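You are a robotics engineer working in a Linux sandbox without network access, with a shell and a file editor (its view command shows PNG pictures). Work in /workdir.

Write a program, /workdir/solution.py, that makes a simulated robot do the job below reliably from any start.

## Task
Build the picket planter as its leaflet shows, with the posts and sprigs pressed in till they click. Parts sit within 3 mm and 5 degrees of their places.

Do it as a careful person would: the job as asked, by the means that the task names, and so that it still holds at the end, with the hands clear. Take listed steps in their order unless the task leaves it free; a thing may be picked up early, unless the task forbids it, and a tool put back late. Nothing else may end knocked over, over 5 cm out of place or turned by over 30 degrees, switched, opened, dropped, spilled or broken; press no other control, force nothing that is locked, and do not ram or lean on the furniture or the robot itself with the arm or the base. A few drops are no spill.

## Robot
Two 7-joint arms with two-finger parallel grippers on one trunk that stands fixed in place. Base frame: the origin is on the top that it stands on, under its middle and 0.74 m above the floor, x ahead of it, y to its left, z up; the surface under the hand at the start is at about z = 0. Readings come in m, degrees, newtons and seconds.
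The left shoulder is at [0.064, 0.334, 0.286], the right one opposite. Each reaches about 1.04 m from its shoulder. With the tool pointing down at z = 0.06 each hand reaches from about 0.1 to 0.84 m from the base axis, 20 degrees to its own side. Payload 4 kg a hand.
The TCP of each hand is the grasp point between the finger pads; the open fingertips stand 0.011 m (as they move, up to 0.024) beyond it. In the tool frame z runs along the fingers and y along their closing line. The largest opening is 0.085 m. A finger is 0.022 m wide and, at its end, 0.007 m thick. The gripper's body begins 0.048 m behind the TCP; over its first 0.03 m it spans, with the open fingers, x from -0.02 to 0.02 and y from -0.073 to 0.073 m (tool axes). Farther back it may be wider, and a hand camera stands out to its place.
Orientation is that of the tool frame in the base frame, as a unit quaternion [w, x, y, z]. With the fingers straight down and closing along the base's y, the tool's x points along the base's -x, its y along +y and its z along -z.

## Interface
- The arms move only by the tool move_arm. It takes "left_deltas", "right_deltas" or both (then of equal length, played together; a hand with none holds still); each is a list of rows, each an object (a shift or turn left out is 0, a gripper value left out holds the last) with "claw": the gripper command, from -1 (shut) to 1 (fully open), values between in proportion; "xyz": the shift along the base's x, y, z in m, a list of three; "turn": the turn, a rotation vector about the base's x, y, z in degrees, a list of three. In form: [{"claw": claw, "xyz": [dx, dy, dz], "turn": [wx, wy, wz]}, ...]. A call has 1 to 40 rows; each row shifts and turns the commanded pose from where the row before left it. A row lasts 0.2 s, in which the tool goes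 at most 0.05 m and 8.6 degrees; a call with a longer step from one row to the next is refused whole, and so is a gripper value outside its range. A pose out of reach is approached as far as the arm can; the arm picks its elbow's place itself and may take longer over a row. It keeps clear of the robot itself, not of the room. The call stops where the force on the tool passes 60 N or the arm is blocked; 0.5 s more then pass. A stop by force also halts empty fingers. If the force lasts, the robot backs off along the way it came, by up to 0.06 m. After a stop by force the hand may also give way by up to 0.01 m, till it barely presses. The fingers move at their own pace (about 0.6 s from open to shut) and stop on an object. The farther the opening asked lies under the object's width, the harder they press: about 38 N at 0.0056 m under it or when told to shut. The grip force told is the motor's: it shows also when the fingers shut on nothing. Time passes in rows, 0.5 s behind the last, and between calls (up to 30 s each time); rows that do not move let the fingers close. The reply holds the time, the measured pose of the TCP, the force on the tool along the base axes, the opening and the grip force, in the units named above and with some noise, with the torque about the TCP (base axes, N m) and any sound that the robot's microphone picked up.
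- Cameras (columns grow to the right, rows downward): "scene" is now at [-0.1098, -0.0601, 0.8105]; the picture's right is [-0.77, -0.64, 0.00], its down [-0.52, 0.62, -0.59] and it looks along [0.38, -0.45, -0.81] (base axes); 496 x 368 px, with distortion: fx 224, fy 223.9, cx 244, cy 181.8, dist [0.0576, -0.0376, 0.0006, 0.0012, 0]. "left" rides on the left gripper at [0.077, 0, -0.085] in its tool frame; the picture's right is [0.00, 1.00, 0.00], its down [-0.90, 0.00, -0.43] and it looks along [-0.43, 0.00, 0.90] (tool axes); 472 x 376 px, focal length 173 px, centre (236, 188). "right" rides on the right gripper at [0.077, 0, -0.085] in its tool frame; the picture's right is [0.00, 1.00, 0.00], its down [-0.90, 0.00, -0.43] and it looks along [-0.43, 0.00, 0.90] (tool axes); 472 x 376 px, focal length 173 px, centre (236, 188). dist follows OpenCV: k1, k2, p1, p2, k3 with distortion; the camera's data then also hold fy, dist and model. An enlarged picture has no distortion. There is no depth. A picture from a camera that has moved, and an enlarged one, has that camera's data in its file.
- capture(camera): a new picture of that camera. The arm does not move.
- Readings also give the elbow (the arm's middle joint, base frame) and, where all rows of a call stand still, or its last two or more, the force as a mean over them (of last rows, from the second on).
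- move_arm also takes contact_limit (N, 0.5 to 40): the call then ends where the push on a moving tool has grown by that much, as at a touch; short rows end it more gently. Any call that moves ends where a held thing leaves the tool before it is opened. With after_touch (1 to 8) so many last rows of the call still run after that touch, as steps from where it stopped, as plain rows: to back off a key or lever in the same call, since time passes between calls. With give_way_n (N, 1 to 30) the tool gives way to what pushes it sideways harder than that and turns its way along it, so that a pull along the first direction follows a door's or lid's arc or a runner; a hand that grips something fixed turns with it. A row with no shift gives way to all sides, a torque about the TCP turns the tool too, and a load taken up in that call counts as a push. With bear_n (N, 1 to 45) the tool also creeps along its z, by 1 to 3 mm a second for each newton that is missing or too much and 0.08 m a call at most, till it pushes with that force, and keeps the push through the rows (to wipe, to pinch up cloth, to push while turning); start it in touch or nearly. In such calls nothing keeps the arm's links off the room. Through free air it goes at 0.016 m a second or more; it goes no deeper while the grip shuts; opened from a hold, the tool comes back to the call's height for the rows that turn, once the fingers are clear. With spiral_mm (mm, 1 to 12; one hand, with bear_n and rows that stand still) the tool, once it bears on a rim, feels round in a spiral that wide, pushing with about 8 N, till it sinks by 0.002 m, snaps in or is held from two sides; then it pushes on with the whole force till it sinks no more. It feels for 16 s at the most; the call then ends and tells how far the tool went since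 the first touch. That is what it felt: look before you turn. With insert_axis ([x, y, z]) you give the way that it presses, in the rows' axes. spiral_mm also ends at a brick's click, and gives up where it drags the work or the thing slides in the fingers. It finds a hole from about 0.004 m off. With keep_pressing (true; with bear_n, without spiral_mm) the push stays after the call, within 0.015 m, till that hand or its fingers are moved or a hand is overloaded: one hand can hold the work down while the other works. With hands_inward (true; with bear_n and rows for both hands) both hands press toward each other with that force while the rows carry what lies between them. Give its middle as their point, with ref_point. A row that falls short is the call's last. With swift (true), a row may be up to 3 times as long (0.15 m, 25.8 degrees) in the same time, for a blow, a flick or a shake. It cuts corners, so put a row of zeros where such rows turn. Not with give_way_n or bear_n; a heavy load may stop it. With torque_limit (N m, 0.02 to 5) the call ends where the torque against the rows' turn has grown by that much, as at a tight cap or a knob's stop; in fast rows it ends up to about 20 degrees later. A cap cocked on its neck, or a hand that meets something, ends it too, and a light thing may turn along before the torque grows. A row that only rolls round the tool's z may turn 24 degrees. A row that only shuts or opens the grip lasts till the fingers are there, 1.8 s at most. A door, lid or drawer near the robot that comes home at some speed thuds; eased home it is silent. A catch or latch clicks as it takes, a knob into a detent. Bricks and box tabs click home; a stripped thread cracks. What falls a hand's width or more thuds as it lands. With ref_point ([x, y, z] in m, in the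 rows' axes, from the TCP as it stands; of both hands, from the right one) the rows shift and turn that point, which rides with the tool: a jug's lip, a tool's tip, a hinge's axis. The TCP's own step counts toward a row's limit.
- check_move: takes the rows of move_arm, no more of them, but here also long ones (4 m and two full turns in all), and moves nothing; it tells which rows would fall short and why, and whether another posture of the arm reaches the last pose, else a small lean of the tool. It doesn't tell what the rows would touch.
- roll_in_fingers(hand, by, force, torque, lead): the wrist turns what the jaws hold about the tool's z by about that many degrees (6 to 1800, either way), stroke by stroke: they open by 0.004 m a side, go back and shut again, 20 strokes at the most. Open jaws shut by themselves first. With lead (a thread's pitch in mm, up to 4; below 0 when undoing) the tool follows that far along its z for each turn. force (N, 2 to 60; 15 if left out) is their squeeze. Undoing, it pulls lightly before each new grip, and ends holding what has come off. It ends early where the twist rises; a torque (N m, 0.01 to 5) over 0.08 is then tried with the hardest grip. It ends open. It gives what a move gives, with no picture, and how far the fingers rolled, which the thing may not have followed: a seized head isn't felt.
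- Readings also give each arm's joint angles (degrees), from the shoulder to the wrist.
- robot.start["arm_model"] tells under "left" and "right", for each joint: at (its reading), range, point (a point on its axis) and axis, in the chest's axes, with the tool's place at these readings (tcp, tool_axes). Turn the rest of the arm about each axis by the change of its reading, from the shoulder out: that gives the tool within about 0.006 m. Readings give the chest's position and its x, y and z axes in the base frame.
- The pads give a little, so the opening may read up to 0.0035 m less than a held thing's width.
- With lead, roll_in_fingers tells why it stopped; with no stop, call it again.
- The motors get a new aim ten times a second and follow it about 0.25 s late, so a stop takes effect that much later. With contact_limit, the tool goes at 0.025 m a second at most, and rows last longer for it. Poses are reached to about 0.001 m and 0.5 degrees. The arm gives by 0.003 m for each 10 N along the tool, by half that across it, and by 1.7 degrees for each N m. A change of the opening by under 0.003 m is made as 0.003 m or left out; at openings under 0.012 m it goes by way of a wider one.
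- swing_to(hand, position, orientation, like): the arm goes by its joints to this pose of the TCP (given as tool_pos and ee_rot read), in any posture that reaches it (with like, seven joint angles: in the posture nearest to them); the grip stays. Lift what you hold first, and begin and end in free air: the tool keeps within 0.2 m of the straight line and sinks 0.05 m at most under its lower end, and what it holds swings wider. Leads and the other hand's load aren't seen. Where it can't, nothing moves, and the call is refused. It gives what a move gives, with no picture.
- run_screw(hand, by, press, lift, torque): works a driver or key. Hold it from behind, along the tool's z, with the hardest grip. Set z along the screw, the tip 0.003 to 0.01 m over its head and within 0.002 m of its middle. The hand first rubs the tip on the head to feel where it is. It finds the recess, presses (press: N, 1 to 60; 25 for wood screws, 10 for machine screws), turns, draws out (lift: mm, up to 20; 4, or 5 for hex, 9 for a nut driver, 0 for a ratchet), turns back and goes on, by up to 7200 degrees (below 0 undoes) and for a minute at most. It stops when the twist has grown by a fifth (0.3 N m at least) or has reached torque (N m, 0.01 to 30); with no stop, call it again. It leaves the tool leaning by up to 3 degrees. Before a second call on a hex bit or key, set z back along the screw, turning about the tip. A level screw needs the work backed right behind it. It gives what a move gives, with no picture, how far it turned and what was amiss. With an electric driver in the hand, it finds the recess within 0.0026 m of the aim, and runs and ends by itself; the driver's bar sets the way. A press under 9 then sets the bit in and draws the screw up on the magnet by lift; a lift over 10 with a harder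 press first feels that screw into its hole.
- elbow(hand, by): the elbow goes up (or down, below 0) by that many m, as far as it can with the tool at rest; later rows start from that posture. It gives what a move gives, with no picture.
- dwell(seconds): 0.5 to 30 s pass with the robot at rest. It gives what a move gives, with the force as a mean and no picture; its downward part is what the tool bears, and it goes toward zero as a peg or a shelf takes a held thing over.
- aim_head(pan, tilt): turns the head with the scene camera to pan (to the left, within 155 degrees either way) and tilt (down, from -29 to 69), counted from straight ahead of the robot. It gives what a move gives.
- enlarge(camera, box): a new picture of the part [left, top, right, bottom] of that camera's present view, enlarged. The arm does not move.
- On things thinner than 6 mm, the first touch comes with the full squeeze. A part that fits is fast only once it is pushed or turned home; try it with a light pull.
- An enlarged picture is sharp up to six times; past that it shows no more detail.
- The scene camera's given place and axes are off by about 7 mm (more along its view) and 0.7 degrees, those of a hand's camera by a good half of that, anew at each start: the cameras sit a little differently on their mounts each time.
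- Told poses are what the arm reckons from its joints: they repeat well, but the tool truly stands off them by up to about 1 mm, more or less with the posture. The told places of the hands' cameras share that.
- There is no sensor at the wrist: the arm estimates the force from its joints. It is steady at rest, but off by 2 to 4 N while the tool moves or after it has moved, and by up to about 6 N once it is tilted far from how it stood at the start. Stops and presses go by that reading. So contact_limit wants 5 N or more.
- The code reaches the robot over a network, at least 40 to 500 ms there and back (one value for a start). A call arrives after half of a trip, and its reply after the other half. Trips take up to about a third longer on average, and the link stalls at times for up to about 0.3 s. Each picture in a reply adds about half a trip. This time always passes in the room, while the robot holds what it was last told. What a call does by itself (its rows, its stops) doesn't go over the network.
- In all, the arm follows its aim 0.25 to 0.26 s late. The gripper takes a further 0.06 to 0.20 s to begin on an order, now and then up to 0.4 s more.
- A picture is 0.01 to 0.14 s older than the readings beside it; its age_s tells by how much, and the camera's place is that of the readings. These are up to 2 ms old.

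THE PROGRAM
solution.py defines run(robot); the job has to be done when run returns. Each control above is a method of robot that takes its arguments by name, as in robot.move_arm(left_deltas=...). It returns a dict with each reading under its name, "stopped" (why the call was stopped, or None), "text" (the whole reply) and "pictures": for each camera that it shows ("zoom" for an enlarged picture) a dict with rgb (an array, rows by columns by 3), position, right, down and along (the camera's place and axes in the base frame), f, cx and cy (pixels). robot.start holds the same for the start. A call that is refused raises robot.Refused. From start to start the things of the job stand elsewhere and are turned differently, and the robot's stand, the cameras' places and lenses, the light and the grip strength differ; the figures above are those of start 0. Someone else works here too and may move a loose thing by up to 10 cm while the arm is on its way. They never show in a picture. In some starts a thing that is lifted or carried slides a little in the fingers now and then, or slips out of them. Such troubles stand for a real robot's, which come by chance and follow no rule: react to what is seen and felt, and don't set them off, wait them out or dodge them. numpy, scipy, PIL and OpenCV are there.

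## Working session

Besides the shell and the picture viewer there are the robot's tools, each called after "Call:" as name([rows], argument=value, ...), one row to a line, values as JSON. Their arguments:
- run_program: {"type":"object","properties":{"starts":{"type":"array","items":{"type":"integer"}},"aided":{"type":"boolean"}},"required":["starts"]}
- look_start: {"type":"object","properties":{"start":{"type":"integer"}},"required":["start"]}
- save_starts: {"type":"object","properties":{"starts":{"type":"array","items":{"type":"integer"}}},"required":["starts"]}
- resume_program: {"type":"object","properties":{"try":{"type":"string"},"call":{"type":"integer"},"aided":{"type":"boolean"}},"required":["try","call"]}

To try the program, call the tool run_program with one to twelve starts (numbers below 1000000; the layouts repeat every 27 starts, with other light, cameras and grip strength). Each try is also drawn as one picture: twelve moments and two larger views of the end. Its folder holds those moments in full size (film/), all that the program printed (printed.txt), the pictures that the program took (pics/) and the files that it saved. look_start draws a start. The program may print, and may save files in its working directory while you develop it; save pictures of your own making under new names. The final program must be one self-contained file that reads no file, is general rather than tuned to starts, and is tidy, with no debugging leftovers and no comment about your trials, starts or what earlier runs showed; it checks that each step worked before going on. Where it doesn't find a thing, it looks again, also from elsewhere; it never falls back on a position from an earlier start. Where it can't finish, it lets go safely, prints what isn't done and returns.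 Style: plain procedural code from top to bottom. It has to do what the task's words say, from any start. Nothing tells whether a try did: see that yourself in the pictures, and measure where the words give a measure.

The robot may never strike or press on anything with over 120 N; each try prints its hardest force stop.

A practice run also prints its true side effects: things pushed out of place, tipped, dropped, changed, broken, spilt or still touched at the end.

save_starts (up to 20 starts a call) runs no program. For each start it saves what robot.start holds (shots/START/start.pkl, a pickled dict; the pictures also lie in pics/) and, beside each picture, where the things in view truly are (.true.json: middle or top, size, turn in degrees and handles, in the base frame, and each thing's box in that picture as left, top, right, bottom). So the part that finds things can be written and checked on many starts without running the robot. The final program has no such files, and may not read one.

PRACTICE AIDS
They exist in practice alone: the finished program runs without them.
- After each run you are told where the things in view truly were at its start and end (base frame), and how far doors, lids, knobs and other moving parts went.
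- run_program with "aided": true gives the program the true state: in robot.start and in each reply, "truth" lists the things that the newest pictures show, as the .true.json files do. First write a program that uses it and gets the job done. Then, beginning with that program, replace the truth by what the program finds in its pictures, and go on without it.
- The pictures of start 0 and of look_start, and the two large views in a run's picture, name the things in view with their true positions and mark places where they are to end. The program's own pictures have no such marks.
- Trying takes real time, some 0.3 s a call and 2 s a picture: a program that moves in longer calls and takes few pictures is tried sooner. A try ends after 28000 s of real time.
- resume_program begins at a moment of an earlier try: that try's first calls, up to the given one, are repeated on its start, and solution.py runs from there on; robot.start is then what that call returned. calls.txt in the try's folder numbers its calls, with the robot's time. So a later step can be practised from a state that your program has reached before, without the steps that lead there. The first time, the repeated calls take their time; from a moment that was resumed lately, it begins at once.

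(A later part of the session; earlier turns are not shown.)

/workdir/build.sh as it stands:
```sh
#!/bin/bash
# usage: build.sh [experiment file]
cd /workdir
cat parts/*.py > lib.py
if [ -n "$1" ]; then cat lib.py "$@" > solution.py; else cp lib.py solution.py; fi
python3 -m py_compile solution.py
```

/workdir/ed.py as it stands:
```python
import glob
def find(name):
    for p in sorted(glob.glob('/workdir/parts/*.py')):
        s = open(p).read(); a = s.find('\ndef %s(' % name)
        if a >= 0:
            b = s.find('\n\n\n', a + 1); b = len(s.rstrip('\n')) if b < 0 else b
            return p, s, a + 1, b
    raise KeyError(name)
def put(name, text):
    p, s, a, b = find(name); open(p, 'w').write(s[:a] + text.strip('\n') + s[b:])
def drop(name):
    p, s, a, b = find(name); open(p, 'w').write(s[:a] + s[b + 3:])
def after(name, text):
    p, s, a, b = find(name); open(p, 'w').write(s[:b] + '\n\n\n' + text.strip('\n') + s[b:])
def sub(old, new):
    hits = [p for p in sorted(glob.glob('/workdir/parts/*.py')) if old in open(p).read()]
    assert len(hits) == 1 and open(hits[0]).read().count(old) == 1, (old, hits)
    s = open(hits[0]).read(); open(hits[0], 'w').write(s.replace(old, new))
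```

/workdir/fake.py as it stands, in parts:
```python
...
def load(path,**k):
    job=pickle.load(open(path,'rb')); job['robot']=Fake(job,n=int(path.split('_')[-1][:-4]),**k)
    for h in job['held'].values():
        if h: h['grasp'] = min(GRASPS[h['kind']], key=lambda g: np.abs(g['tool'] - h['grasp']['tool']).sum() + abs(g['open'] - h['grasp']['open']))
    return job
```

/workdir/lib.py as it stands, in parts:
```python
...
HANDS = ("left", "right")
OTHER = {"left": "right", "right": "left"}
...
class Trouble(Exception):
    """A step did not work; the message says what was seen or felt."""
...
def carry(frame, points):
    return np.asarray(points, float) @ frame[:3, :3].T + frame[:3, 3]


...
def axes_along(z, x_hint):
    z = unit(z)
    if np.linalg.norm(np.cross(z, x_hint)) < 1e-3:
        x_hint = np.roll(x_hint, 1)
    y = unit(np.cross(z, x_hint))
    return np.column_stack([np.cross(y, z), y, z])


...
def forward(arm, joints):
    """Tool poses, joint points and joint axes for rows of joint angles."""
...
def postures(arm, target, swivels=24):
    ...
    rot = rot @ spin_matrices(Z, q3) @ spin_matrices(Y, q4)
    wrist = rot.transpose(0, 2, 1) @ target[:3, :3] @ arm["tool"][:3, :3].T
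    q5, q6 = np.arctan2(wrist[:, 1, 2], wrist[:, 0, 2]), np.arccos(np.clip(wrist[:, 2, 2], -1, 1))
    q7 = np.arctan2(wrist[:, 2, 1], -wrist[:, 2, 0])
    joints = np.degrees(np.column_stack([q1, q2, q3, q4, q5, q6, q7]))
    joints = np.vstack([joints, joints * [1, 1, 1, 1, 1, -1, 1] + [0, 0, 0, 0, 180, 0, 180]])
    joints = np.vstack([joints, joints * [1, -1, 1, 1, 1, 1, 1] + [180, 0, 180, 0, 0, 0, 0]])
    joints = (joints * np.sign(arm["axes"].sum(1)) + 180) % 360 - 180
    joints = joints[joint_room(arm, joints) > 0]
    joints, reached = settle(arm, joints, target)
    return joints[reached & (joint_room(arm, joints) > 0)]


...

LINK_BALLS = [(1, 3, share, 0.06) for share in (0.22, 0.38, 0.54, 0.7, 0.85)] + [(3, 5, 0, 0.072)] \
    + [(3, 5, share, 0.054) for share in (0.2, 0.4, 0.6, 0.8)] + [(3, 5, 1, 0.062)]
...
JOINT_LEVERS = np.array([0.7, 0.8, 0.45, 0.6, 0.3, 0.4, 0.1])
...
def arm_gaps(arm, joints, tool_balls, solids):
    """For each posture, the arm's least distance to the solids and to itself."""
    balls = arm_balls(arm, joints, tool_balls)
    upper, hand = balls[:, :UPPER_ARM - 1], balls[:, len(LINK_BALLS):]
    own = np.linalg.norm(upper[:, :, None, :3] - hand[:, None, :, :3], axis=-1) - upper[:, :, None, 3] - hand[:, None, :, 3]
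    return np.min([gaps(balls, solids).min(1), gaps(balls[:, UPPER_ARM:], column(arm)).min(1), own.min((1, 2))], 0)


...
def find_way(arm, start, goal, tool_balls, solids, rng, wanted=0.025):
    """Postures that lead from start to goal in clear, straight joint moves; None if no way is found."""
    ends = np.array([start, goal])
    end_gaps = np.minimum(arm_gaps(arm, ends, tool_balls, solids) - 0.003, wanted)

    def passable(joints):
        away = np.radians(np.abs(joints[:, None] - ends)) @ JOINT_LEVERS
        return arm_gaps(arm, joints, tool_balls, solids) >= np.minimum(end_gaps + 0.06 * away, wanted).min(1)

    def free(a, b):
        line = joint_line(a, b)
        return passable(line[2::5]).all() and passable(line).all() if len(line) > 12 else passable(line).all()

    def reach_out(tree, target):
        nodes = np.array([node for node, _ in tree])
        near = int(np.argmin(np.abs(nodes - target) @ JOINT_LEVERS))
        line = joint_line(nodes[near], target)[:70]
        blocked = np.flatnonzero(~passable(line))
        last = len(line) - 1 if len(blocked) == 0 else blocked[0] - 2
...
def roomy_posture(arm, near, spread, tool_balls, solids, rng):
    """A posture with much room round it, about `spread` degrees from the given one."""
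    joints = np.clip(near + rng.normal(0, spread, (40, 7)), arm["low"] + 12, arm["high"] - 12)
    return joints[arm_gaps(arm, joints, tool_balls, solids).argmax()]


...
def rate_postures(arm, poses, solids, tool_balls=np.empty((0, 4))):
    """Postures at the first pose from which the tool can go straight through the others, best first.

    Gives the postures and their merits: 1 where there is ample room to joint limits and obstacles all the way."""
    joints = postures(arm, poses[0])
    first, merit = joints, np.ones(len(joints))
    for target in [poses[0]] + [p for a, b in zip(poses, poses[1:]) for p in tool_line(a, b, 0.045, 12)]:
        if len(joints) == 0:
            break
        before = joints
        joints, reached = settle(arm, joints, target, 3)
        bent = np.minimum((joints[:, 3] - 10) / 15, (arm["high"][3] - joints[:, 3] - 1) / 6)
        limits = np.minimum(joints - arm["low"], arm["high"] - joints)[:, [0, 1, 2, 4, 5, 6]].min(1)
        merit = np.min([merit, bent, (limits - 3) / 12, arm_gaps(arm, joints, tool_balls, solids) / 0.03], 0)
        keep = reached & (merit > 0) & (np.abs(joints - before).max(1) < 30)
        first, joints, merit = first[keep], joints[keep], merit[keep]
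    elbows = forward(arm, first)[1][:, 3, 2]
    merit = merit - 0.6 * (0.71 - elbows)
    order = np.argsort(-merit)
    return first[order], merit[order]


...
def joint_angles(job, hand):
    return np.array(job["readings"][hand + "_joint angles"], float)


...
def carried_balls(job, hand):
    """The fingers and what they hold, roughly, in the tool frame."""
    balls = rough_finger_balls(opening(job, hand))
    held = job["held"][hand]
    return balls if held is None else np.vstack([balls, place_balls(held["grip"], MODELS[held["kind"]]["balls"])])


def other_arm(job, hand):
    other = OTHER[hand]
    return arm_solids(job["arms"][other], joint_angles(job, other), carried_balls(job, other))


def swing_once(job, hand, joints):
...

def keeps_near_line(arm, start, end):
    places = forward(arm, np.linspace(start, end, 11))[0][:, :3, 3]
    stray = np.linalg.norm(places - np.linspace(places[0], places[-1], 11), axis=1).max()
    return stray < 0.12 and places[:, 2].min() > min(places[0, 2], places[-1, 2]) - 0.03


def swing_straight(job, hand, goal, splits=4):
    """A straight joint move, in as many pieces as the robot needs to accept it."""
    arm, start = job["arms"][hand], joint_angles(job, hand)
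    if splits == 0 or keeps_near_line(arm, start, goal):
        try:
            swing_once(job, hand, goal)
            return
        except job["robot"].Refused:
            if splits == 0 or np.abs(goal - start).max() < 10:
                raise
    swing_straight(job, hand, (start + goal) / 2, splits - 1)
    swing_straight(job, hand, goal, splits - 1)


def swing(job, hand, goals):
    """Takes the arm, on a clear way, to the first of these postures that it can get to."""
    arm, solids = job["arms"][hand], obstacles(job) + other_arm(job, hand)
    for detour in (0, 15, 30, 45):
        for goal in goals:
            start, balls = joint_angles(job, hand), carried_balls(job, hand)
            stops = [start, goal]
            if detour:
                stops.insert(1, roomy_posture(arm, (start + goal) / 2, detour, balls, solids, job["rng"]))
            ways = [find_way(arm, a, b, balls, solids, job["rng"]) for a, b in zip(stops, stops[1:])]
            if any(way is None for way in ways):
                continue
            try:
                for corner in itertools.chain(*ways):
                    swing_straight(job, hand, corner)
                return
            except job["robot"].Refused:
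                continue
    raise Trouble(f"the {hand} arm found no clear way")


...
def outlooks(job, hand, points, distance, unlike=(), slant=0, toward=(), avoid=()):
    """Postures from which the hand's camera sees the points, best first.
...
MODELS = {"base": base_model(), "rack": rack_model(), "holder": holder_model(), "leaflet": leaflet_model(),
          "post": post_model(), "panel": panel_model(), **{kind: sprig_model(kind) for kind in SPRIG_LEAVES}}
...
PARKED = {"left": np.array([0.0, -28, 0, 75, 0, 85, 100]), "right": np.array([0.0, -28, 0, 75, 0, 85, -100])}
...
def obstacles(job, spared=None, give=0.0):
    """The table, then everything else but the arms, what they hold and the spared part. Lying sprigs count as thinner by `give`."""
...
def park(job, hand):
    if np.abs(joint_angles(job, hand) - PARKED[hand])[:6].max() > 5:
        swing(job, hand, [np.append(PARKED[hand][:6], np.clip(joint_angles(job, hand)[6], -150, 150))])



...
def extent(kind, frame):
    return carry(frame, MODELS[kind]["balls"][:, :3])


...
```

```bash
cd /workdir && cat > t_sw.py <<'E'
from fake import *
import glob
np.set_printoptions(precision=2,suppress=True,linewidth=200)
job=load('runs/024_start0/job_29.pkl')
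print(job['arms']['left']['low'],job['arms']['left']['high'])
for p in sorted(glob.glob('runs/*/swings.pkl')):
    S=pickle.load(open(p,'rb')); print(p,len(S))
    for s in S:
        arm=job['arms'][s['hand']]; room=np.minimum(s['like']-arm['low'],arm['high']-s['like'])
        if room.min()<9:
            print('  ',s['hand'],'joint',room.argmin()+1,'room %.1f'%room.min(),'refused' if s['end'] is None else 'off %.0f'%np.abs(s['end']-s['like']).max(), '' if s['end'] is None else (s['end']-s['like']).round(0))
E
./build.sh exp/dev.py; python3 t_sw.py | head -90
```

```text
[-175. -126. -175.    2. -175. -117. -175.] [175. 126. 175. 145. 175. 117. 175.]
runs/025_start1/swings.pkl 330
   left joint 4 room 8.3 off 5 [ 3. -0.  1.  0.  5.  0. -5.]
   left joint 4 room 4.0 off 4 [-0. -0. -1. -0.  4.  0. -4.]
   left joint 4 room 6.7 off 7 [ 3.  0.  2. -0.  7.  0. -7.]
   left joint 4 room 4.0 off 2 [ 2. -1. -0. -0.  1.  2. -1.]
   left joint 4 room 8.7 off 1 [ 1. -0.  0.  0.  1.  1. -1.]
   left joint 6 room 4.0 off 5 [-3.  2.  3. -0. -2. -5.  0.]
   left joint 4 room 4.0 off 1 [-0.  0. -0.  0.  1. -0. -1.]
   left joint 4 room 4.0 off 2 [-0.  0.  0. -0.  2.  0. -2.]
   left joint 4 room 4.0 off 10 [ -1.  -1. -10.  -1.   8.   1.   1.]
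   left joint 4 room 4.0 off 8 [ 0. -0. -8.  0. -0.  0.  8.]
   left joint 4 room 4.0 off 4 [-4.  0. -1. -1. -3.  1.  0.]
   left joint 4 room 4.0 off 2 [-2.  0.  0. -1. -2.  1.  0.]
   left joint 4 room 6.9 off 7 [ 1.  0.  7. -0. -6.  0.  1.]
   left joint 7 room 4.0 off 2 [ 0.  1.  2. -1. -2.  1.  0.]
   left joint 6 room 4.0 off 2 [-1.  0. -2. -1.  1.  0. -0.]
   left joint 4 room 4.0 refused 
   left joint 6 room 4.0 off 1 [ 1.  0.  1. -0. -1.  0.  0.]
   left joint 6 room 4.0 off 2 [-2.  1. -1. -2. -1.  1. -0.]
   left joint 4 room 4.0 off 6 [-2.  0. -6. -1.  4.  0. -1.]
   left joint 4 room 4.0 off 4 [-1.  0. -4. -1.  3.  1. -0.]
   left joint 4 room 4.0 off 12 [ -8.  -1. -12.   2.   4.  -1.   0.]
   left joint 7 room 4.0 off 3 [ 0.  0.  3. -1. -3.  1.  0.]
   left joint 7 room 4.0 off 4 [-3.  0. -4. -2.  2.  1. -1.]
   left joint 4 room 4.0 off 6 [-3.  1.  3. -4. -6.  2. -0.]
   left joint 4 room 4.0 off 4 [-0.  0.  4. -1. -4.  1.  0.]
   left joint 4 room 4.0 off 3 [-0.  0. -3. -1.  3.  1. -0.]
   left joint 4 room 4.0 off 8 [-4.  0. -8. -2.  4.  1. -1.]
   left joint 4 room 4.0 off 5 [-3.  1. -5. -3.  3.  1. -1.]
   left joint 4 room 4.0 off 8 [-8.  1. -4. -2. -4.  1. -1.]
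   left joint 1 room 4.0 off 8 [ 8. -1.  5. -0.  5. -1. -2.]
   left joint 1 room 4.0 off 144 [144. -53.  76.  -1.  42. -11.  31.]
   left joint 3 room 4.0 off 7 [-6.  0. -1. -0. -7. -1.  2.]
   left joint 3 room 4.0 off 4 [-2. -0.  2. -1. -4. -1.  0.]
   left joint 3 room 4.0 off 1 [-1.  0.  1. -0. -1. -0. -1.]
   left joint 3 room 4.0 off 2 [-2.  0.  0. -0. -2. -1.  0.]
   left joint 7 room 4.0 off 8 [-1. -1. -5. -3.  8.  0. -4.]
   left joint 7 room 4.0 off 1 [-0. -0.  1. -1. -1. -0. -1.]
   left joint 7 room 4.0 off 1 [ 1.  0.  1. -0. -1. -0.  1.]
   left joint 7 room 4.0 off 3 [-3.  1. -1. -0. -2. -1.  0.]
   left joint 7 room 4.0 off 6 [ 6. -3. -1.  0.  0.  4.  6.]
   left joint 7 room 7.8 off 6 [ 2. -2. -2. -0. -3.  2.  6.]
   left joint 7 room 5.6 off 3 [-0.  1.  3.  0. -2. -1. -1.]
   left joint 7 room 4.0 off 2 [-1. -0. -1.  0.  2.  0. -1.]
   left joint 7 room 4.0 off 4 [ 4.  0.  3.  0.  0. -0. -0.]
   left joint 7 room 4.0 off 1 [-0.  0. -1. -0.  0.  0.  0.]
   left joint 7 room 4.0 off 1 [ 1.  0.  1. -0. -1. -0.  1.]
   left joint 1 room 4.0 off 1 [-0. -0. -1. -0.  1.  0.  0.]
   left joint 1 room 8.6 off 4 [ 3.  0.  4. -0. -3. -3. -1.]
   left joint 5 room 4.0 off 1 [ 1. -0.  0. -0. -1. -0.  1.]
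   left joint 6 room 6.1 off 3 [ 1. -2.  3.  0. -2. -2. -3.]
   left joint 6 room 4.0 off 8 [ 3. -4.  8.  0. -6. -5. -5.]
   left joint 7 room 4.5 off 1 [-1.  0. -1.  0.  1.  0.  1.]
   left joint 5 room 6.3 off 2 [ 1. -0.  2. -0. -1. -0. -1.]
   left joint 5 room 4.0 off 3 [ 2. -0.  3.  0. -1. -0. -1.]
   left joint 5 room 4.0 off 12 [12.  0. 11.  0. -1.  0.  2.]
   left joint 5 room 4.0 off 10 [ 9.  4.  3. -0. -4.  1. 10.]
   left joint 4 room 4.0 off 0 [-0. -0.  0.  0.  0. -0.  0.]
   left joint 4 room 8.8 off 0 [-0.  0. -0. -0. -0. -0. -0.]
   left joint 4 room 4.0 off 0 [-0.  0. -0.  0.  0. -0. -0.]
   left joint 4 room 5.0 off 1 [ 1. -0.  0.  0.  0.  1.  0.]
   left joint 4 room 4.4 off 1 [-0.  1.  0. -0. -0. -1. -0.]
   left joint 4 room 7.8 off 1 [-0.  1.  0. -0. -1. -1.  0.]
   left joint 4 room 8.5 off 1 [ 0. -0.  0. -0. -0.  1.  0.]
   left joint 4 room 4.5 off 3 [-1.  0. -1.  0.  3. -0. -3.]
   left joint 4 room 4.0 off 2 [ 1. -1.  0. -0. -0.  2. -0.]
   left joint 4 room 4.8 off 2 [ 1. -1. -0. -0.  0.  2. -1.]
   left joint 4 room 4.0 off 5 [-4. -1. -5.  0. -1.  2.  1.]
   left joint 4 room 4.0 off 1 [ 1. -0.  1.  0. -0.  1. -0.]
   left joint 4 room 4.0 off 3 [ 3. -1.  1.  0. -0.  2. -1.]
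   left joint 4 room 4.0 off 1 [ 1. -0.  1.  0. -0.  0.  0.]
   left joint 4 room 4.0 off 0 [ 0. -0.  0. -0.  0. -0. -0.]
   left joint 6 room 4.0 off 3 [-2. -0. -3. -0.  0.  0. -0.]
   left joint 5 room 4.0 off 8 [-2. -3.  5. -0. -8. -1. -5.]
   left joint 5 room 4.0 refused 
   left joint 6 room 6.2 off 6 [-0. -3.  5. -1. -6. -2. -3.]
   left joint 6 room 4.0 off 0 [ 0.  0. -0.  0.  0.  0.  0.]
   left joint 6 room 4.0 off 8 [-5. -0.  4. -0. -8. -4. -2.]
   left joint 7 room 7.5 refused 
   left joint 7 room 7.5 off 7 [-3. -1.  5. -0. -7. -3. -2.]
   left joint 7 room 4.0 off 5 [-5. -0.  2.  0. -4. -3. -2.]
   left joint 7 room 6.4 off 3 [-3.  0. -0. -0. -2. -1. -0.]
   left joint 6 room 4.0 off 9 [-5.  0.  3. -0. -9. -2. -1.]
   left joint 6 room 4.0 off 5 [-5. -0. -0.  0. -4. -1. -0.]
   left joint 6 room 4.0 off 7 [-7.  0. -3.  0. -4. -1. -0.]
   left joint 6 room 4.0 off 7 [-1. -1.  6.  1. -7. -1. -0.]
   left joint 6 room 4.1 off 4 [-0.  0.  4. -1. -4. -0.  1.]
   left joint 6 room 4.0 off 1 [-0.  0.  1. -0. -1. -0.  0.]
   left joint 6 room 4.0 off 2 [ 0.  1.  2. -2. -2.  0.  1.]Traceback (most recent call last):
  File "/workdir/t_sw.py", line 11, in <module>
    print('  ',s['hand'],'joint',room.argmin()+1,'room %.1f'%room.min(),'refused' if s['end'] is None else 'off %.0f'%np.abs(s['end']-s['like']).max(), '' if s['end'] is None else (s['end']-s['like']).round(0))
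    ~~~~~^^^^^^^^^^^^^^^^^^^^^^^^^^^^^^^^^^^^^^^^^^^^^^^^^^^^^^^^^^^^^^^^^^^^^^^^^^^^^^^^^^^^^^^^^^^^^^^^^^^^^^^^^^^^^^^^^^^^^^^^^^^^^^^^^^^^^^^^^^^^^^^^^^^^^^^^^^^^^^^^^^^^^^^^^^^^^^^^^^^^^^^^^^^^^^^^^^^^^^^^^
BrokenPipeError: [Errno 32] Broken pipe
```

```bash
cd /workdir && grep -n "seated\|PRESS" runs/024_start*/printed.txt; for s in 1 2 13; do echo == $s; grep -v "^   creep\|^  aim\|^  calib\|^      " runs/024_start$s/printed.txt | cut -c1-170 | awk '/PICK.*tall/{f=1} f' | head -42; done
```

```text
runs/024_start0/printed.txt:76:  seated True 0.80 err [-0.7 -0.1 -0.5] tilt 0/0
runs/024_start0/printed.txt:88:  seated True 0.72 err [-1.2 -0.5 -0.5] tilt 0/0
runs/024_start0/printed.txt:100:  seated True 0.73 err [-0.2  0.6 -0.5] tilt 0/0
runs/024_start0/printed.txt:111:  seated True 0.78 err [-0.6  0.  -0.5] tilt 0/0
runs/024_start0/printed.txt:200:TIMES robot {'swing_to': 726, 'enlarge': 54, 'move_arm': 400} own {'make_view': 3, 'find_way': 3, 'rate_postures': 54, 'outlooks': 12, 'close_up': 57, 'climb': 9, 'find_edges': 3, 'fit_shape': 169, 'fit_part': 26, 'first_survey': 82, 'place_options': 15, 'choose_pick': 72, 'refit': 1, 'fit_share': 1, 'pick_up': 267, 'next_step': 905, 'aim_part': 60, 'creep': 47, 'set_in': 569, 'is_seated': 5, 'plan_pass': 0, 'pass_over': 46, 'take_stock': 121, 'recover': 283}
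runs/024_start1/printed.txt:79:  seated True 0.76 err [ 1.9 -0.1 -0.5] tilt 0/0
runs/024_start1/printed.txt:91:  seated True 0.76 err [ 0.6  1.  -0.5] tilt 0/0
runs/024_start1/printed.txt:103:  seated True 0.74 err [ 1.   0.9 -0.5] tilt 0/0
runs/024_start1/printed.txt:115:  seated True 0.70 err [ 1.6  0.5 -0.5] tilt 0/0
runs/024_start1/printed.txt:215:TIMES robot {'swing_to': 1191, 'enlarge': 131, 'move_arm': 557} own {'make_view': 3, 'find_way': 5, 'rate_postures': 29, 'outlooks': 9, 'close_up': 134, 'climb': 5, 'find_edges': 4, 'fit_shape': 194, 'fit_part': 27, 'first_survey': 87, 'place_options': 12, 'choose_pick': 22, 'refit': 3, 'fit_share': 1, 'pick_up': 367, 'next_step': 1159, 'aim_part': 103, 'creep': 74, 'set_in': 726, 'is_seated': 8, 'plan_pass': 2, 'pass_over': 40, 'take_stock': 104, 'recover': 433, 'lay_down': 35}
runs/024_start13/printed.txt:89:  seated True 0.73 err [ 0.5  1.4 -0.5] tilt 0/0
runs/024_start13/printed.txt:101:  seated True 0.65 err [ 0.1  1.7 -0.5] tilt 0/0
runs/024_start13/printed.txt:127:  seated True 0.64 err [ 0.2  1.7 -0.5] tilt 0/0
runs/024_start13/printed.txt:139:  seated True 0.65 err [ 0.5  0.3 -0.5] tilt 0/0
runs/024_start13/printed.txt:243:TIMES robot {'swing_to': 1352, 'enlarge': 91, 'move_arm': 486} own {'make_view': 4, 'find_way': 8, 'rate_postures': 39, 'outlooks': 12, 'close_up': 95, 'climb': 11, 'find_edges': 4, 'fit_shape': 210, 'fit_part': 38, 'first_survey': 93, 'place_options': 17, 'choose_pick': 25, 'refit': 2, 'fit_share': 1, 'pick_up': 318, 'next_step': 1064, 'lay_down': 53, 'aim_part': 76, 'creep': 54, 'set_in': 627, 'is_seated': 6, 'take_stock': 145, 'recover': 601, 'plan_pass': 2, 'pass_over': 64}
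runs/024_start2/printed.txt:101:  seated True 0.73 err [ 0.7  2.3 -0.5] tilt 0/0
runs/024_start2/printed.txt:113:  seated False 0.58 err [ 0.5  0.8 -0.5] tilt 0/0
runs/024_start2/printed.txt:114:PRESS #259 t=420 real=569 5
runs/024_start2/printed.txt:116:  seated True 0.74 err [ 0.5  0.8 -0.5] tilt 0/0
runs/024_start2/printed.txt:128:  seated True 0.63 err [-0.3  2.9 -0.5] tilt 0/0
runs/024_start2/printed.txt:140:  seated False 0.63 err [-0.6  1.3 -0.5] tilt 0/0
runs/024_start2/printed.txt:141:PRESS #323 t=566 real=762 7
runs/024_start2/printed.txt:143:  seated True 0.63 err [-0.6  1.3 -0.5] tilt 0/0
runs/024_start2/printed.txt:246:TIMES robot {'swing_to': 1074, 'enlarge': 68, 'move_arm': 513} own {'make_view': 3, 'find_way': 3, 'rate_postures': 33, 'outlooks': 9, 'close_up': 71, 'climb': 6, 'find_edges': 4, 'fit_shape': 209, 'fit_part': 37, 'first_survey': 71, 'place_options': 11, 'choose_pick': 25, 'refit': 3, 'fit_share': 1, 'pick_up': 277, 'next_step': 1029, 'aim_part': 95, 'creep': 73, 'set_in': 689, 'is_seated': 7, 'press_from_above': 48, 'plan_pass': 2, 'pass_over': 34, 'take_stock': 116, 'recover': 398, 'lay_down': 33}
== 1
PICK #288 t=632 real=829 tall Rt-24/45 cost 1.3 give 0.000 [  60.9 -803.7    5.8] [112.6  82.8  -1.1]
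  refit #294 tall [  59.2 -801.9    6. ] [112.5  83.6  -1.3] True 0.63 err [-1.3  2.6  0.1] tilt 82/84
  refit #310 tall [  59.9 -803.8    5.6] [112.7  82.2  -0.5] True 0.67 err [0.6 1.  1.9] tilt 82/82
  one view 0.77
SET #315 t=711 real=903 8 Rt-24/45
   #323 swing_to REFUSED it found no way there; nothing moved
  grip #334 [ 1.4 -0.5  1.2] [ 0.  -0.5 -0.1] share 0.72 op 0.0311 err [1.7 0.3 2.3] tilt 0/0
  grip #338 [ 0.3 -0.2 -0. ] [-0.  -0.1  0.2] share 0.69 op 0.0311 err [1.3 1.4 2.6] tilt 0/0
   #341 move_arm t=795 stopped=stopped in row 18 (right hand): touch; the commanded pose now lies on the row's line, as far along as the tool got 
   #344 move_arm t=799 stopped=- snap
PICK #347 t=804 real=1036 blossom Rt0/43 cost 0.2 give 0.000 [ 265.7 -625.1    7. ] [0. 0. 0.]
  refit #352 blossom [ 262.  -628.5    6.3] [ 0.3  1.2 -1.4] True 0.73 err [-1.3 -1.5 -0.2] tilt 0/2
  one view 0.73
SET #357 t=832 real=1065 9 Rt0/43
   #358 swing_to REFUSED it found no way there; nothing moved
  grip #365 [2.4 2.6 1.3] [-0.  -1.4  0.7] share 0.59 op 0.0212 err [0.8 1.5 1.3] tilt 2/2
  grip #369 [-1.2  1.8  0.1] [0.  0.7 0.8] share 0.46 op 0.0212 err [1.3 0.1 0.5] tilt 1/1
   #372 move_arm t=887 stopped=stopped in row 18 (right hand): touch; the commanded pose now lies on the row's line, as far along as the tool got snap
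PICK #375 t=891 real=1163 blossom Rt108/43 cost 2.2 give 0.000 [ 435.2 -560.2    6.3] [-58.1  81.3   1.7]
  refit #380 blossom [ 435.4 -559.2    6.6] [15.  60.7 72.9] True 0.59 err [1.3 0.1 0.5] tilt 82/82
  refit #384 blossom [ 435.6 -559.4    6.9] [16.1 60.1 74.2] True 0.60 err [ 1.4 -0.3  0.2] tilt 82/82
  one view 0.59
PASS #389 t=931 real=1207 Ll-90/26
  grip #395 [-1.2  0.3 -0.6] [-0.  -0.   0.3] share 0.57 op 0.0212 err [ 0.5  0.2 -0.1] tilt 129/128
PASS #400 t=960 real=1247 Rt0/43
   #402 swing_to REFUSED it found no way there; nothing moved
   #403 swing_to REFUSED it found no way there; nothing moved
Trouble: the blossom is not as it was in the fingers.
RECOVER #410 t=985 real=1290 left [0.4001, -0.2415, 0.1987] op 0.0043 gf 34 F [-0.3, 0.4, 0.9] M [-0.09, -0.03, 0.19] right [0.3469, -0.394, 0.3285] op 0.0428 gf 0 F [1.4
STOCK #424 t=1014 real=1348 base [ 231.9 -479.5    0. ] [90.  0.  0.] rack [ 256.8 -285.8    0. ] [5. 0. 0.] holder [ 266.8 -660.2    0. ] [0.1 0.  0. ] edge -0.834 missi
PASS #424 t=1014 real=1349 Rt0/43
   #427 swing_to REFUSED it found no way there; nothing moved
   #428 swing_to REFUSED it found no way there; nothing moved
Trouble: the blossom is not as it was in the fingers.
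RECOVER #435 t=1051 real=1399 left [0.3043, -0.1932, 0.1885] op 0.0043 gf 34 F [0.6, 2.1, 1.9] M [-0.13, 0.25, 0.01] right [0.3793, -0.3387, 0.3156] op 0.0428 gf 0 F [0.6
   #437 swing_to REFUSED it found no way there; nothing moved
   #439 swing_to REFUSED it found no way there; nothing moved
STOCK #454 t=1088 real=1469 base [ 231.9 -479.6    0. ] [90.  0.  0.] rack [ 256.8 -286.     0. ] [5. 0. 0.] holder [ 266.8 -660.1    0. ] [0.1 0.  0. ] edge -0.834 missi
PASS #454 t=1088 real=1470 Rt0/43
Trouble: the blossom is not as it was in the fingers.
RECOVER #461 t=1123 real=1516 left [0.3309, -0.1908, 0.2049] op 0.0043 gf 34 F [0.0, 1.8, 2.3] M [0.02, -0.03, 0.03] right [0.3065, -0.3766, 0.2955] op 0.0428 gf 0 F [1.8
STOCK #475 t=1155 real=1576 base [ 231.6 -479.6    0. ] [90.1  0.   0. ] rack [ 256.1 -285.5    0. ] [5. 0. 0.] holder [ 266.4 -660.4    0. ] [0.1 0.  0. ] edge -0.834 mi
== 2
PICK #332 t=592 real=791 tall Rt-48/45 cost 1.6 give 0.000 [ 510.1 -769.7   17.6] [-163.5   87.2    0.1]
  refit #334 tall [ 507.3 -767.5   15.2] [-163.4   86.7   -1. ] True 0.65 err [-2.5  0.8  3.8] tilt 82/87
  refit #338 tall [ 509.5 -770.4    8.1] [-163.3   83.3    0.8] True 0.71 err [-0.6  0.7  2.6] tilt 82/83
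  one view 0.74
SET #343 t=616 real=817 8 Rt-48/45
  grip #361 [ 5.5 -3.2  1.7] [ 0.  -1.2 -0.3] share 0.67 op 0.0299 err [-0.5  2.6  2.2] tilt 1/1
  grip #365 [-0.7  3.2  0.2] [0.  0.1 0.6] share 0.64 op 0.0299 err [-1.1  0.8  2.3] tilt 1/1
   #368 move_arm t=675 stopped=stopped in row 16 (right hand): touch; the commanded pose now lies on the row's line, as far along as the tool got snap
PICK #371 t=678 real=916 blossom Rt-24/43 cost 1.7 give 0.000 [ 237.1 -837.     5.8] [168.4  82.7  -8.6]
  refit #376 blossom [ 237.  -836.9    7.2] [143.7  81.2 -33.8] True 0.50 err [-1.8 -0.8  0.7] tilt 80/83
  refit #380 blossom [ 237.6 -838.3    4.5] [118.4  72.  -56.8] True 0.58 err [-0.6 -0.2  1.5] tilt 80/80
  one view 0.65
SET #385 t=712 real=947 9 Rt-36/43
  grip #391 [-3.6 -0.2 -0.1] [0.  1.1 0.3] share 0.45 op 0.0212 err [0.7 2.3 0.1] tilt 1/1
  grip #395 [-1.1  0.1  0. ] [0.  0.5 0.1] share 0.44 op 0.0212 err [0.2 2.7 0.3] tilt 1/1
   #398 move_arm t=754 stopped=stopped in row 18 (right hand): touch; the commanded pose now lies on the row's line, as far along as the tool got snap
PICK #401 t=758 real=1030 blossom Rt-84/43 cost 2.2 give 0.000 [ 358.1 -499.8    5.2] [85.4 64.6 68.8]
  refit #405 blossom [ 357.6 -500.     4.7] [88.3 59.9 70.9] True 0.46 err [ 1.2 -0.   0.2] tilt 82/81
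  refit #409 blossom [ 355.9 -498.6    8.1] [89.5 59.6 72.8] True 0.45 err [-0.2  0.9  2.4] tilt 82/81
  one view 0.51
PASS #414 t=791 real=1066 Ll-90/26
  grip #421 [ 3.2 -1.5  0.2] [ 0.  -0.4 -0. ] share 0.51 op 0.0215 err [-0.6  2.2  0.9] tilt 86/87
PASS #426 t=813 real=1100 Rt0/43
Trouble: the blossom is not as it was in the fingers.
RECOVER #436 t=840 real=1144 left [0.3062, -0.1416, 0.2197] op 0.0049 gf 24 F [-1.9, 0.4, 0.9] M [0.17, -0.08, 0.32] right [0.3398, -0.3115, 0.3319] op 0.0429 gf 0 F [0.4
   #437 swing_to REFUSED it found no way there; nothing moved
   #440 swing_to REFUSED it found no way there; nothing moved
STOCK #455 t=870 real=1209 base [ 228.4 -509.7    0. ] [93.3  0.   0. ] rack [ 312.7 -303.9    0. ] [-6.2  0.   0. ] holder [ 315.9 -708.6    0. ] [-0.1  0.   0. ] edge -
PASS #455 t=870 real=1210 Rt0/43
Trouble: the blossom is not as it was in the fingers.
RECOVER #462 t=908 real=1262 left [0.3092, -0.1829, 0.2337] op 0.0049 gf 23 F [-2.1, -0.3, -0.3] M [0.09, 0.0, 0.41] right [0.3989, -0.3041, 0.3741] op 0.0429 gf 0 F [1.4
STOCK #476 t=934 real=1323 base [ 229.1 -509.6    0. ] [93.3  0.   0. ] rack [ 313.3 -303.6    0. ] [-6.2  0.   0. ] holder [ 315.7 -709.     0. ] [0. 0. 0.] edge -0.883 
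PASS #476 t=934 real=1323 Rt0/43
   #478 swing_to REFUSED it found no way there; nothing moved
Trouble: the blossom is not as it was in the fingers.
RECOVER #484 t=978 real=1378 left [0.3366, -0.1259, 0.2458] op 0.0049 gf 23 F [-1.2, 0.2, -0.7] M [0.25, -0.04, 0.1] right [0.3576, -0.3242, 0.3001] op 0.0429 gf 0 F [1.5
STOCK #499 t=1000 real=1428 base [ 228.4 -509.9    0. ] [93.  0.  0.] rack [ 313.1 -303.9    0. ] [-6.2  0.   0. ] holder [ 316.2 -709.1    0. ] [-0.1  0.   0. ] edge -0.
PASS #499 t=1000 real=1429 Rt0/43
   #502 swing_to REFUSED it found no way there; nothing moved
   #503 swing_to REFUSED it found no way there; nothing moved
Trouble: the blossom is not as it was in the fingers.
RECOVER #510 t=1035 real=1470 left [0.2903, -0.1946, 0.2336] op 0.0049 gf 24 F [-1.5, -1.3, -0.7] M [0.07, 0.01, 0.35] right [0.3454, -0.3521, 0.3534] op 0.0429 gf 0 F [0
== 13
PICK #32 t=79 real=96 tall Ll-90/26 cost 3.1 give 0.000 [ 244.8 -112.4   22.1] [51.9 89.5 25.1]
  refit #34 tall [ 246.  -111.4   23.3] [77.5 89.7 51.1] True 0.61 err [ 2.3  2.2 -0.4] tilt 89/90
  refit #37 tall [ 246.  -113.    20.7] [35.7 88.7  8.8] True 0.65 err [ 1.8  1.6 -1. ] tilt 89/89
  one view 0.76
LAY #42 t=130 real=138 left
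PICK #48 t=149 real=167 post Lt-10/27 cost 0.2 give 0.000 [246.5  65.1   6. ] [1.7 0.  0. ]
  refit #51 post [247.1  64.8   5.8] [1.7 0.  0.5] True 0.84 err [0.2 0.4 0.3] tilt 0/0
  one view 0.83
SET #56 t=164 real=183 0 Lt-10/27
  grip #81 [-0.2 -1.6 -0.3] [-0.  -0.2 -0.3] share 0.83 op 0.0179 err [0.5 0.4 0.1] tilt 1/0
  grip #85 [-0.5  0.2  0.1] [0.5 0.  0.1] share 0.80 op 0.0179 err [0.2 0.7 0.2] tilt 0/0
   #88 move_arm t=221 stopped=stopped in row 14 (left hand): touch; the commanded pose now lies on the row's line, as far along as the tool got 
   #93 move_arm t=227 stopped=- snap
PICK #96 t=230 real=294 post Rt0/27 cost 0.1 give 0.000 [245.3 107.1   6. ] [1.7 0.  0. ]
  refit #104 post [245.7 106.7   5.9] [1.8 0.1 0.4] True 0.79 err [-0.3  0.4  0.4] tilt 0/0
  one view 0.78
SET #109 t=268 real=332 1 Rt0/27
  grip #113 [ 0.1 -0.4 -0.8] [-0.9 -0.3 -0.5] share 0.83 op 0.0179 err [-0.1 -0.1  0.8] tilt 1/1
  grip #117 [-0.4 -0.  -0.3] [-0.7 -0.1 -0.1] share 0.76 op 0.0179 err [0.  0.7 0.1] tilt 0/0
   #120 move_arm t=296 stopped=stopped in row 6 (right hand): touch; the commanded pose now lies on the row's line, as far along as the tool got 
  grip #124 [ 0.3 -0.4  0.3] [ 0.   0.2 -0.2] share 0.73 op 0.0179 err [-0.3  0.5  0.3] tilt 1/0
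   #127 move_arm t=302 stopped=stopped in row 7 (right hand): touch; the commanded pose now lies on the row's line, as far along as the tool got 
  grip #131 [-0.1  0.   0.1] [-0.5 -0.1  0.1] share 0.78 op 0.0179 err [-0.4  0.3 -0.2] tilt 1/0
   #134 move_arm t=310 stopped=stopped in row 13 (right hand): touch; the commanded pose now lies on the row's line, as far along as the tool got 
   #141 move_arm t=318 stopped=- snap
PICK #144 t=321 real=424 post Rt-10/27 cost 0.2 give 0.000 [244.  149.1   6. ] [1.7 0.  0. ]
  refit #149 post [244.6 149.    5.9] [ 1.9 -0.   0.5] True 0.87 err [-0.4  0.6  0.4] tilt 0/0
  one view 0.87
SET #154 t=352 real=455 2 Rt-10/27
  grip #159 [ 0.7 -0.5  0.1] [-0.2 -0.  -0.3] share 0.80 op 0.0179 err [0.  0.4 1.1] tilt 1/1
  grip #163 [-0.3  0.6 -0.5] [0.1 0.  0. ] share 0.84 op 0.0179 err [-0.2  0.8  0.3] tilt 0/0
   #166 move_arm t=372 stopped=stopped in row 14 (right hand): touch; the commanded pose now lies on the row's line, as far along as the tool got 
   #171 move_arm t=378 stopped=- snap
PICK #174 t=382 real=504 post Lt-10/27 cost 0.2 give 0.000 [242.7 191.1   6. ] [1.7 0.  0. ]
  refit #180 post [244.  190.1   5.8] [1.7 0.1 0.1] True 0.80 err [ 0.  -0.   0.3] tilt 0/0
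  one view 0.78
SET #185 t=407 real=529 3 Lt-10/27
  grip #191 [-1.  -0.9 -0.8] [-0.3  0.2  0. ] share 0.76 op 0.0179 err [-0.2  0.2  0.1] tilt 0/0
  grip #195 [-0.2  0.5  0.1] [ 0.3 -0.  -0. ] share 0.76 op 0.0179 err [-0.2  1.4 -0.3] tilt 0/0
   #198 move_arm t=426 stopped=stopped in row 7 (left hand): touch; the commanded pose now lies on the row's line, as far along as the tool got 
  grip #202 [ 0.  -0.3 -0.1] [-0.1 -0.  -0.2] share 0.78 op 0.0179 err [-0.   1.2  0.2] tilt 0/0
   #205 move_arm t=435 stopped=stopped in row 14 (left hand): touch; the commanded pose now lies on the row's line, as far along as the tool got 
```

```bash
cd /workdir && cat > p1.py <<'E'
from ed import *
put('keeps_near_line', '''
def is_plain_swing(arm, start, end):
    """Whether the robot takes this joint move as it is: the tool keeps near its line, and nothing sinks much on the way."""
    tools, points, _ = forward(arm, np.linspace(start, end, 11))
    places, heights = tools[:, :3, 3], points[:, [3, 5], 2]
    first, last = places[0, 2], places[-1, 2]
    stray = np.linalg.norm(places - np.linspace(places[0], places[-1], 11), axis=1).max()
    sink = np.minimum(heights[0] - max(first - last, 0), last + 0.15) - heights
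    return stray < 0.12 and places[:, 2].min() > min(first, last) - 0.03 and sink.max() < 0.04
''')
put('swing_straight', '''
def swing_straight(job, hand, goal):
    """A straight joint move, in as many pieces as the robot needs; tells whether the arm kept to it."""
    arm, line = job["arms"][hand], np.linspace(joint_angles(job, hand), goal, 25)[1:]
    longest = len(line)
    while len(line):
        start = joint_angles(job, hand)
        count = next((k for k in range(min(longest, len(line)), 1, -1) if is_plain_swing(arm, start, line[k - 1])), 1)
        try:
            swing_once(job, hand, line[count - 1])
        except job["robot"].Refused:
            if count == 1 or np.abs(line[count - 1] - start).max() < 10:
                return False
            longest = count // 2
            continue
        if np.abs(joint_angles(job, hand) - line[count - 1]).max() > 20:
            return False
        line = line[count:]
    return True
''')
put('swing', '''
def swing(job, hand, goals):
    """Takes the arm, on a clear way, to the first of these postures that it can get to."""
    arm, solids = job["arms"][hand], obstacles(job) + other_arm(job, hand)
    for detour in (0, 0, 15, 30, 45):
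        for goal in goals:
            start, balls = joint_angles(job, hand), carried_balls(job, hand)
            stops = [start, goal]
            if detour:
                stops.insert(1, roomy_posture(arm, (start + goal) / 2, detour, balls, solids, job["rng"]))
            ways = [find_way(arm, a, b, balls, solids, job["rng"]) for a, b in zip(stops, stops[1:])]
            if None not in ways and all(swing_straight(job, hand, corner) for corner in itertools.chain(*ways)):
                return
    raise Trouble(f"the {hand} arm found no clear way")
''')
sub('[(3, 5, 0, 0.072)]', '[(3, 5, 0, 0.085)]')
sub('''    end_gaps = np.minimum(arm_gaps(arm, ends, tool_balls, solids) - 0.003, wanted)

    def passable(joints):
        away = np.radians(np.abs(joints[:, None] - ends)) @ JOINT_LEVERS
        return arm_gaps(arm, joints, tool_balls, solids) >= np.minimum(end_gaps + 0.06 * away, wanted).min(1)
''', '''    end_gaps = np.minimum(arm_gaps(arm, ends, tool_balls, solids) - 0.003, wanted)
    lowest_elbow = min(0.5, elbow_heights(arm, ends).min() - 0.03)

    def passable(joints):
        away = np.radians(np.abs(joints[:, None] - ends)) @ JOINT_LEVERS
        least = np.minimum(end_gaps + 0.06 * away, wanted).min(1)
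        return (arm_gaps(arm, joints, tool_balls, solids) >= least) & (elbow_heights(arm, joints) > lowest_elbow)
''')
after('joint_room', '''
def elbow_heights(arm, joints):
    return forward(arm, joints)[1][:, 3, 2]
''')
sub('''    elbows = forward(arm, first)[1][:, 3, 2]
    merit = merit - 0.6 * (0.71 - elbows)
''', '''    merit = merit - 0.6 * (0.71 - elbow_heights(arm, first))
''')
sub('''    joints = np.clip(near + rng.normal(0, spread, (40, 7)), arm["low"] + 12, arm["high"] - 12)
    return joints[arm_gaps(arm, joints, tool_balls, solids).argmax()]''',
'''    joints = np.clip(near + rng.normal(0, spread, (40, 7)), arm["low"] + 12, arm["high"] - 12)
    return joints[(arm_gaps(arm, joints, tool_balls, solids) + 0.05 * elbow_heights(arm, joints)).argmax()]''')
put('study', '''
def study(job, part):
    """Looks closely at a part that lies, a little from its side. Gives the view."""
    kind, middle = part["kind"], carry(part["frame"], MODELS[part["kind"]]["middle"])
    side = axes_along(Z, part["frame"][:3, 2])[:, 1]
    side = side * np.sign(side @ ((0.3, job["edge"] + 0.6, 0) - middle))
    park(job, OTHER[hand])
''')
E
python3 - <<'E'
s=open('/workdir/p1.py').read(); s=s[:s.index("put('study'")]; open('/workdir/p1.py','w').write(s)
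E
python3 p1.py && ./build.sh exp/dev.py && cat > t_o.py <<'E'
from fake import *
import glob
np.set_printoptions(precision=2,suppress=True,linewidth=200)
job=load('runs/024_start0/job_349.pkl')
part=[p for p in job['loose'] if p['kind']=='blossom'][0]
for p in job['loose']:
  if p['kind']=='blossom':
    print(p['frame'][:3,3],p['frame'][:3,2])
    part=p; kind='blossom'; middle = carry(part["frame"], MODELS[part["kind"]]["middle"])
    side = axes_along(Z, part["frame"][:3, 2])[:, 1]
    side = side * np.sign(side @ ((0.3, job["edge"] + 0.6, 0) - middle))
    for hand in HANDS:
        j=dict(job,readings=dict(job['readings'])); j['readings'][OTHER[hand]+'_joint angles']=PARKED[OTHER[hand]]
        print(hand,[(round(c,2),q.round(0)) for c,q in outlooks(j, hand, extent(kind, part["frame"]), 0.22, toward=[Z + 0.55 * side])[:3]])
E
python3 t_o.py
```

```text
[ 0.07 -0.59  0.01] [-0.44  0.88  0.18]
left []
right [(np.float64(-0.57), array([   5.,   44.,   74.,  131.,  -18.,   45., -149.])), (np.float64(-0.52), array([   9.,   54.,   86.,  132.,  -31.,   52., -131.])), (np.float64(-0.46), array([   1.,   50.,   94.,  133.,  -34.,   53., -155.]))]
[ 0.16 -0.63  0.01] [ 0.98 -0.17  0.13]
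left [(np.float64(0.11), array([  70.,   69.,  -32.,   32., -158.,  -47.,   99.])), (np.float64(0.11), array([  67.,   71.,  -48.,   32., -140.,  -49.,   93.])), (np.float64(0.12), array([ 51.,  70., -32.,  35., -13.,  53.,  92.]))]
right [(np.float64(-0.65), array([  18.,   33.,   59.,  131.,    1.,   26., -149.])), (np.float64(-0.58), array([  26.,   43.,   76.,  131.,  -29.,   30., -117.])), (np.float64(-0.55), array([  16.,   40.,   80.,  127.,  -36.,   37., -139.]))]
```

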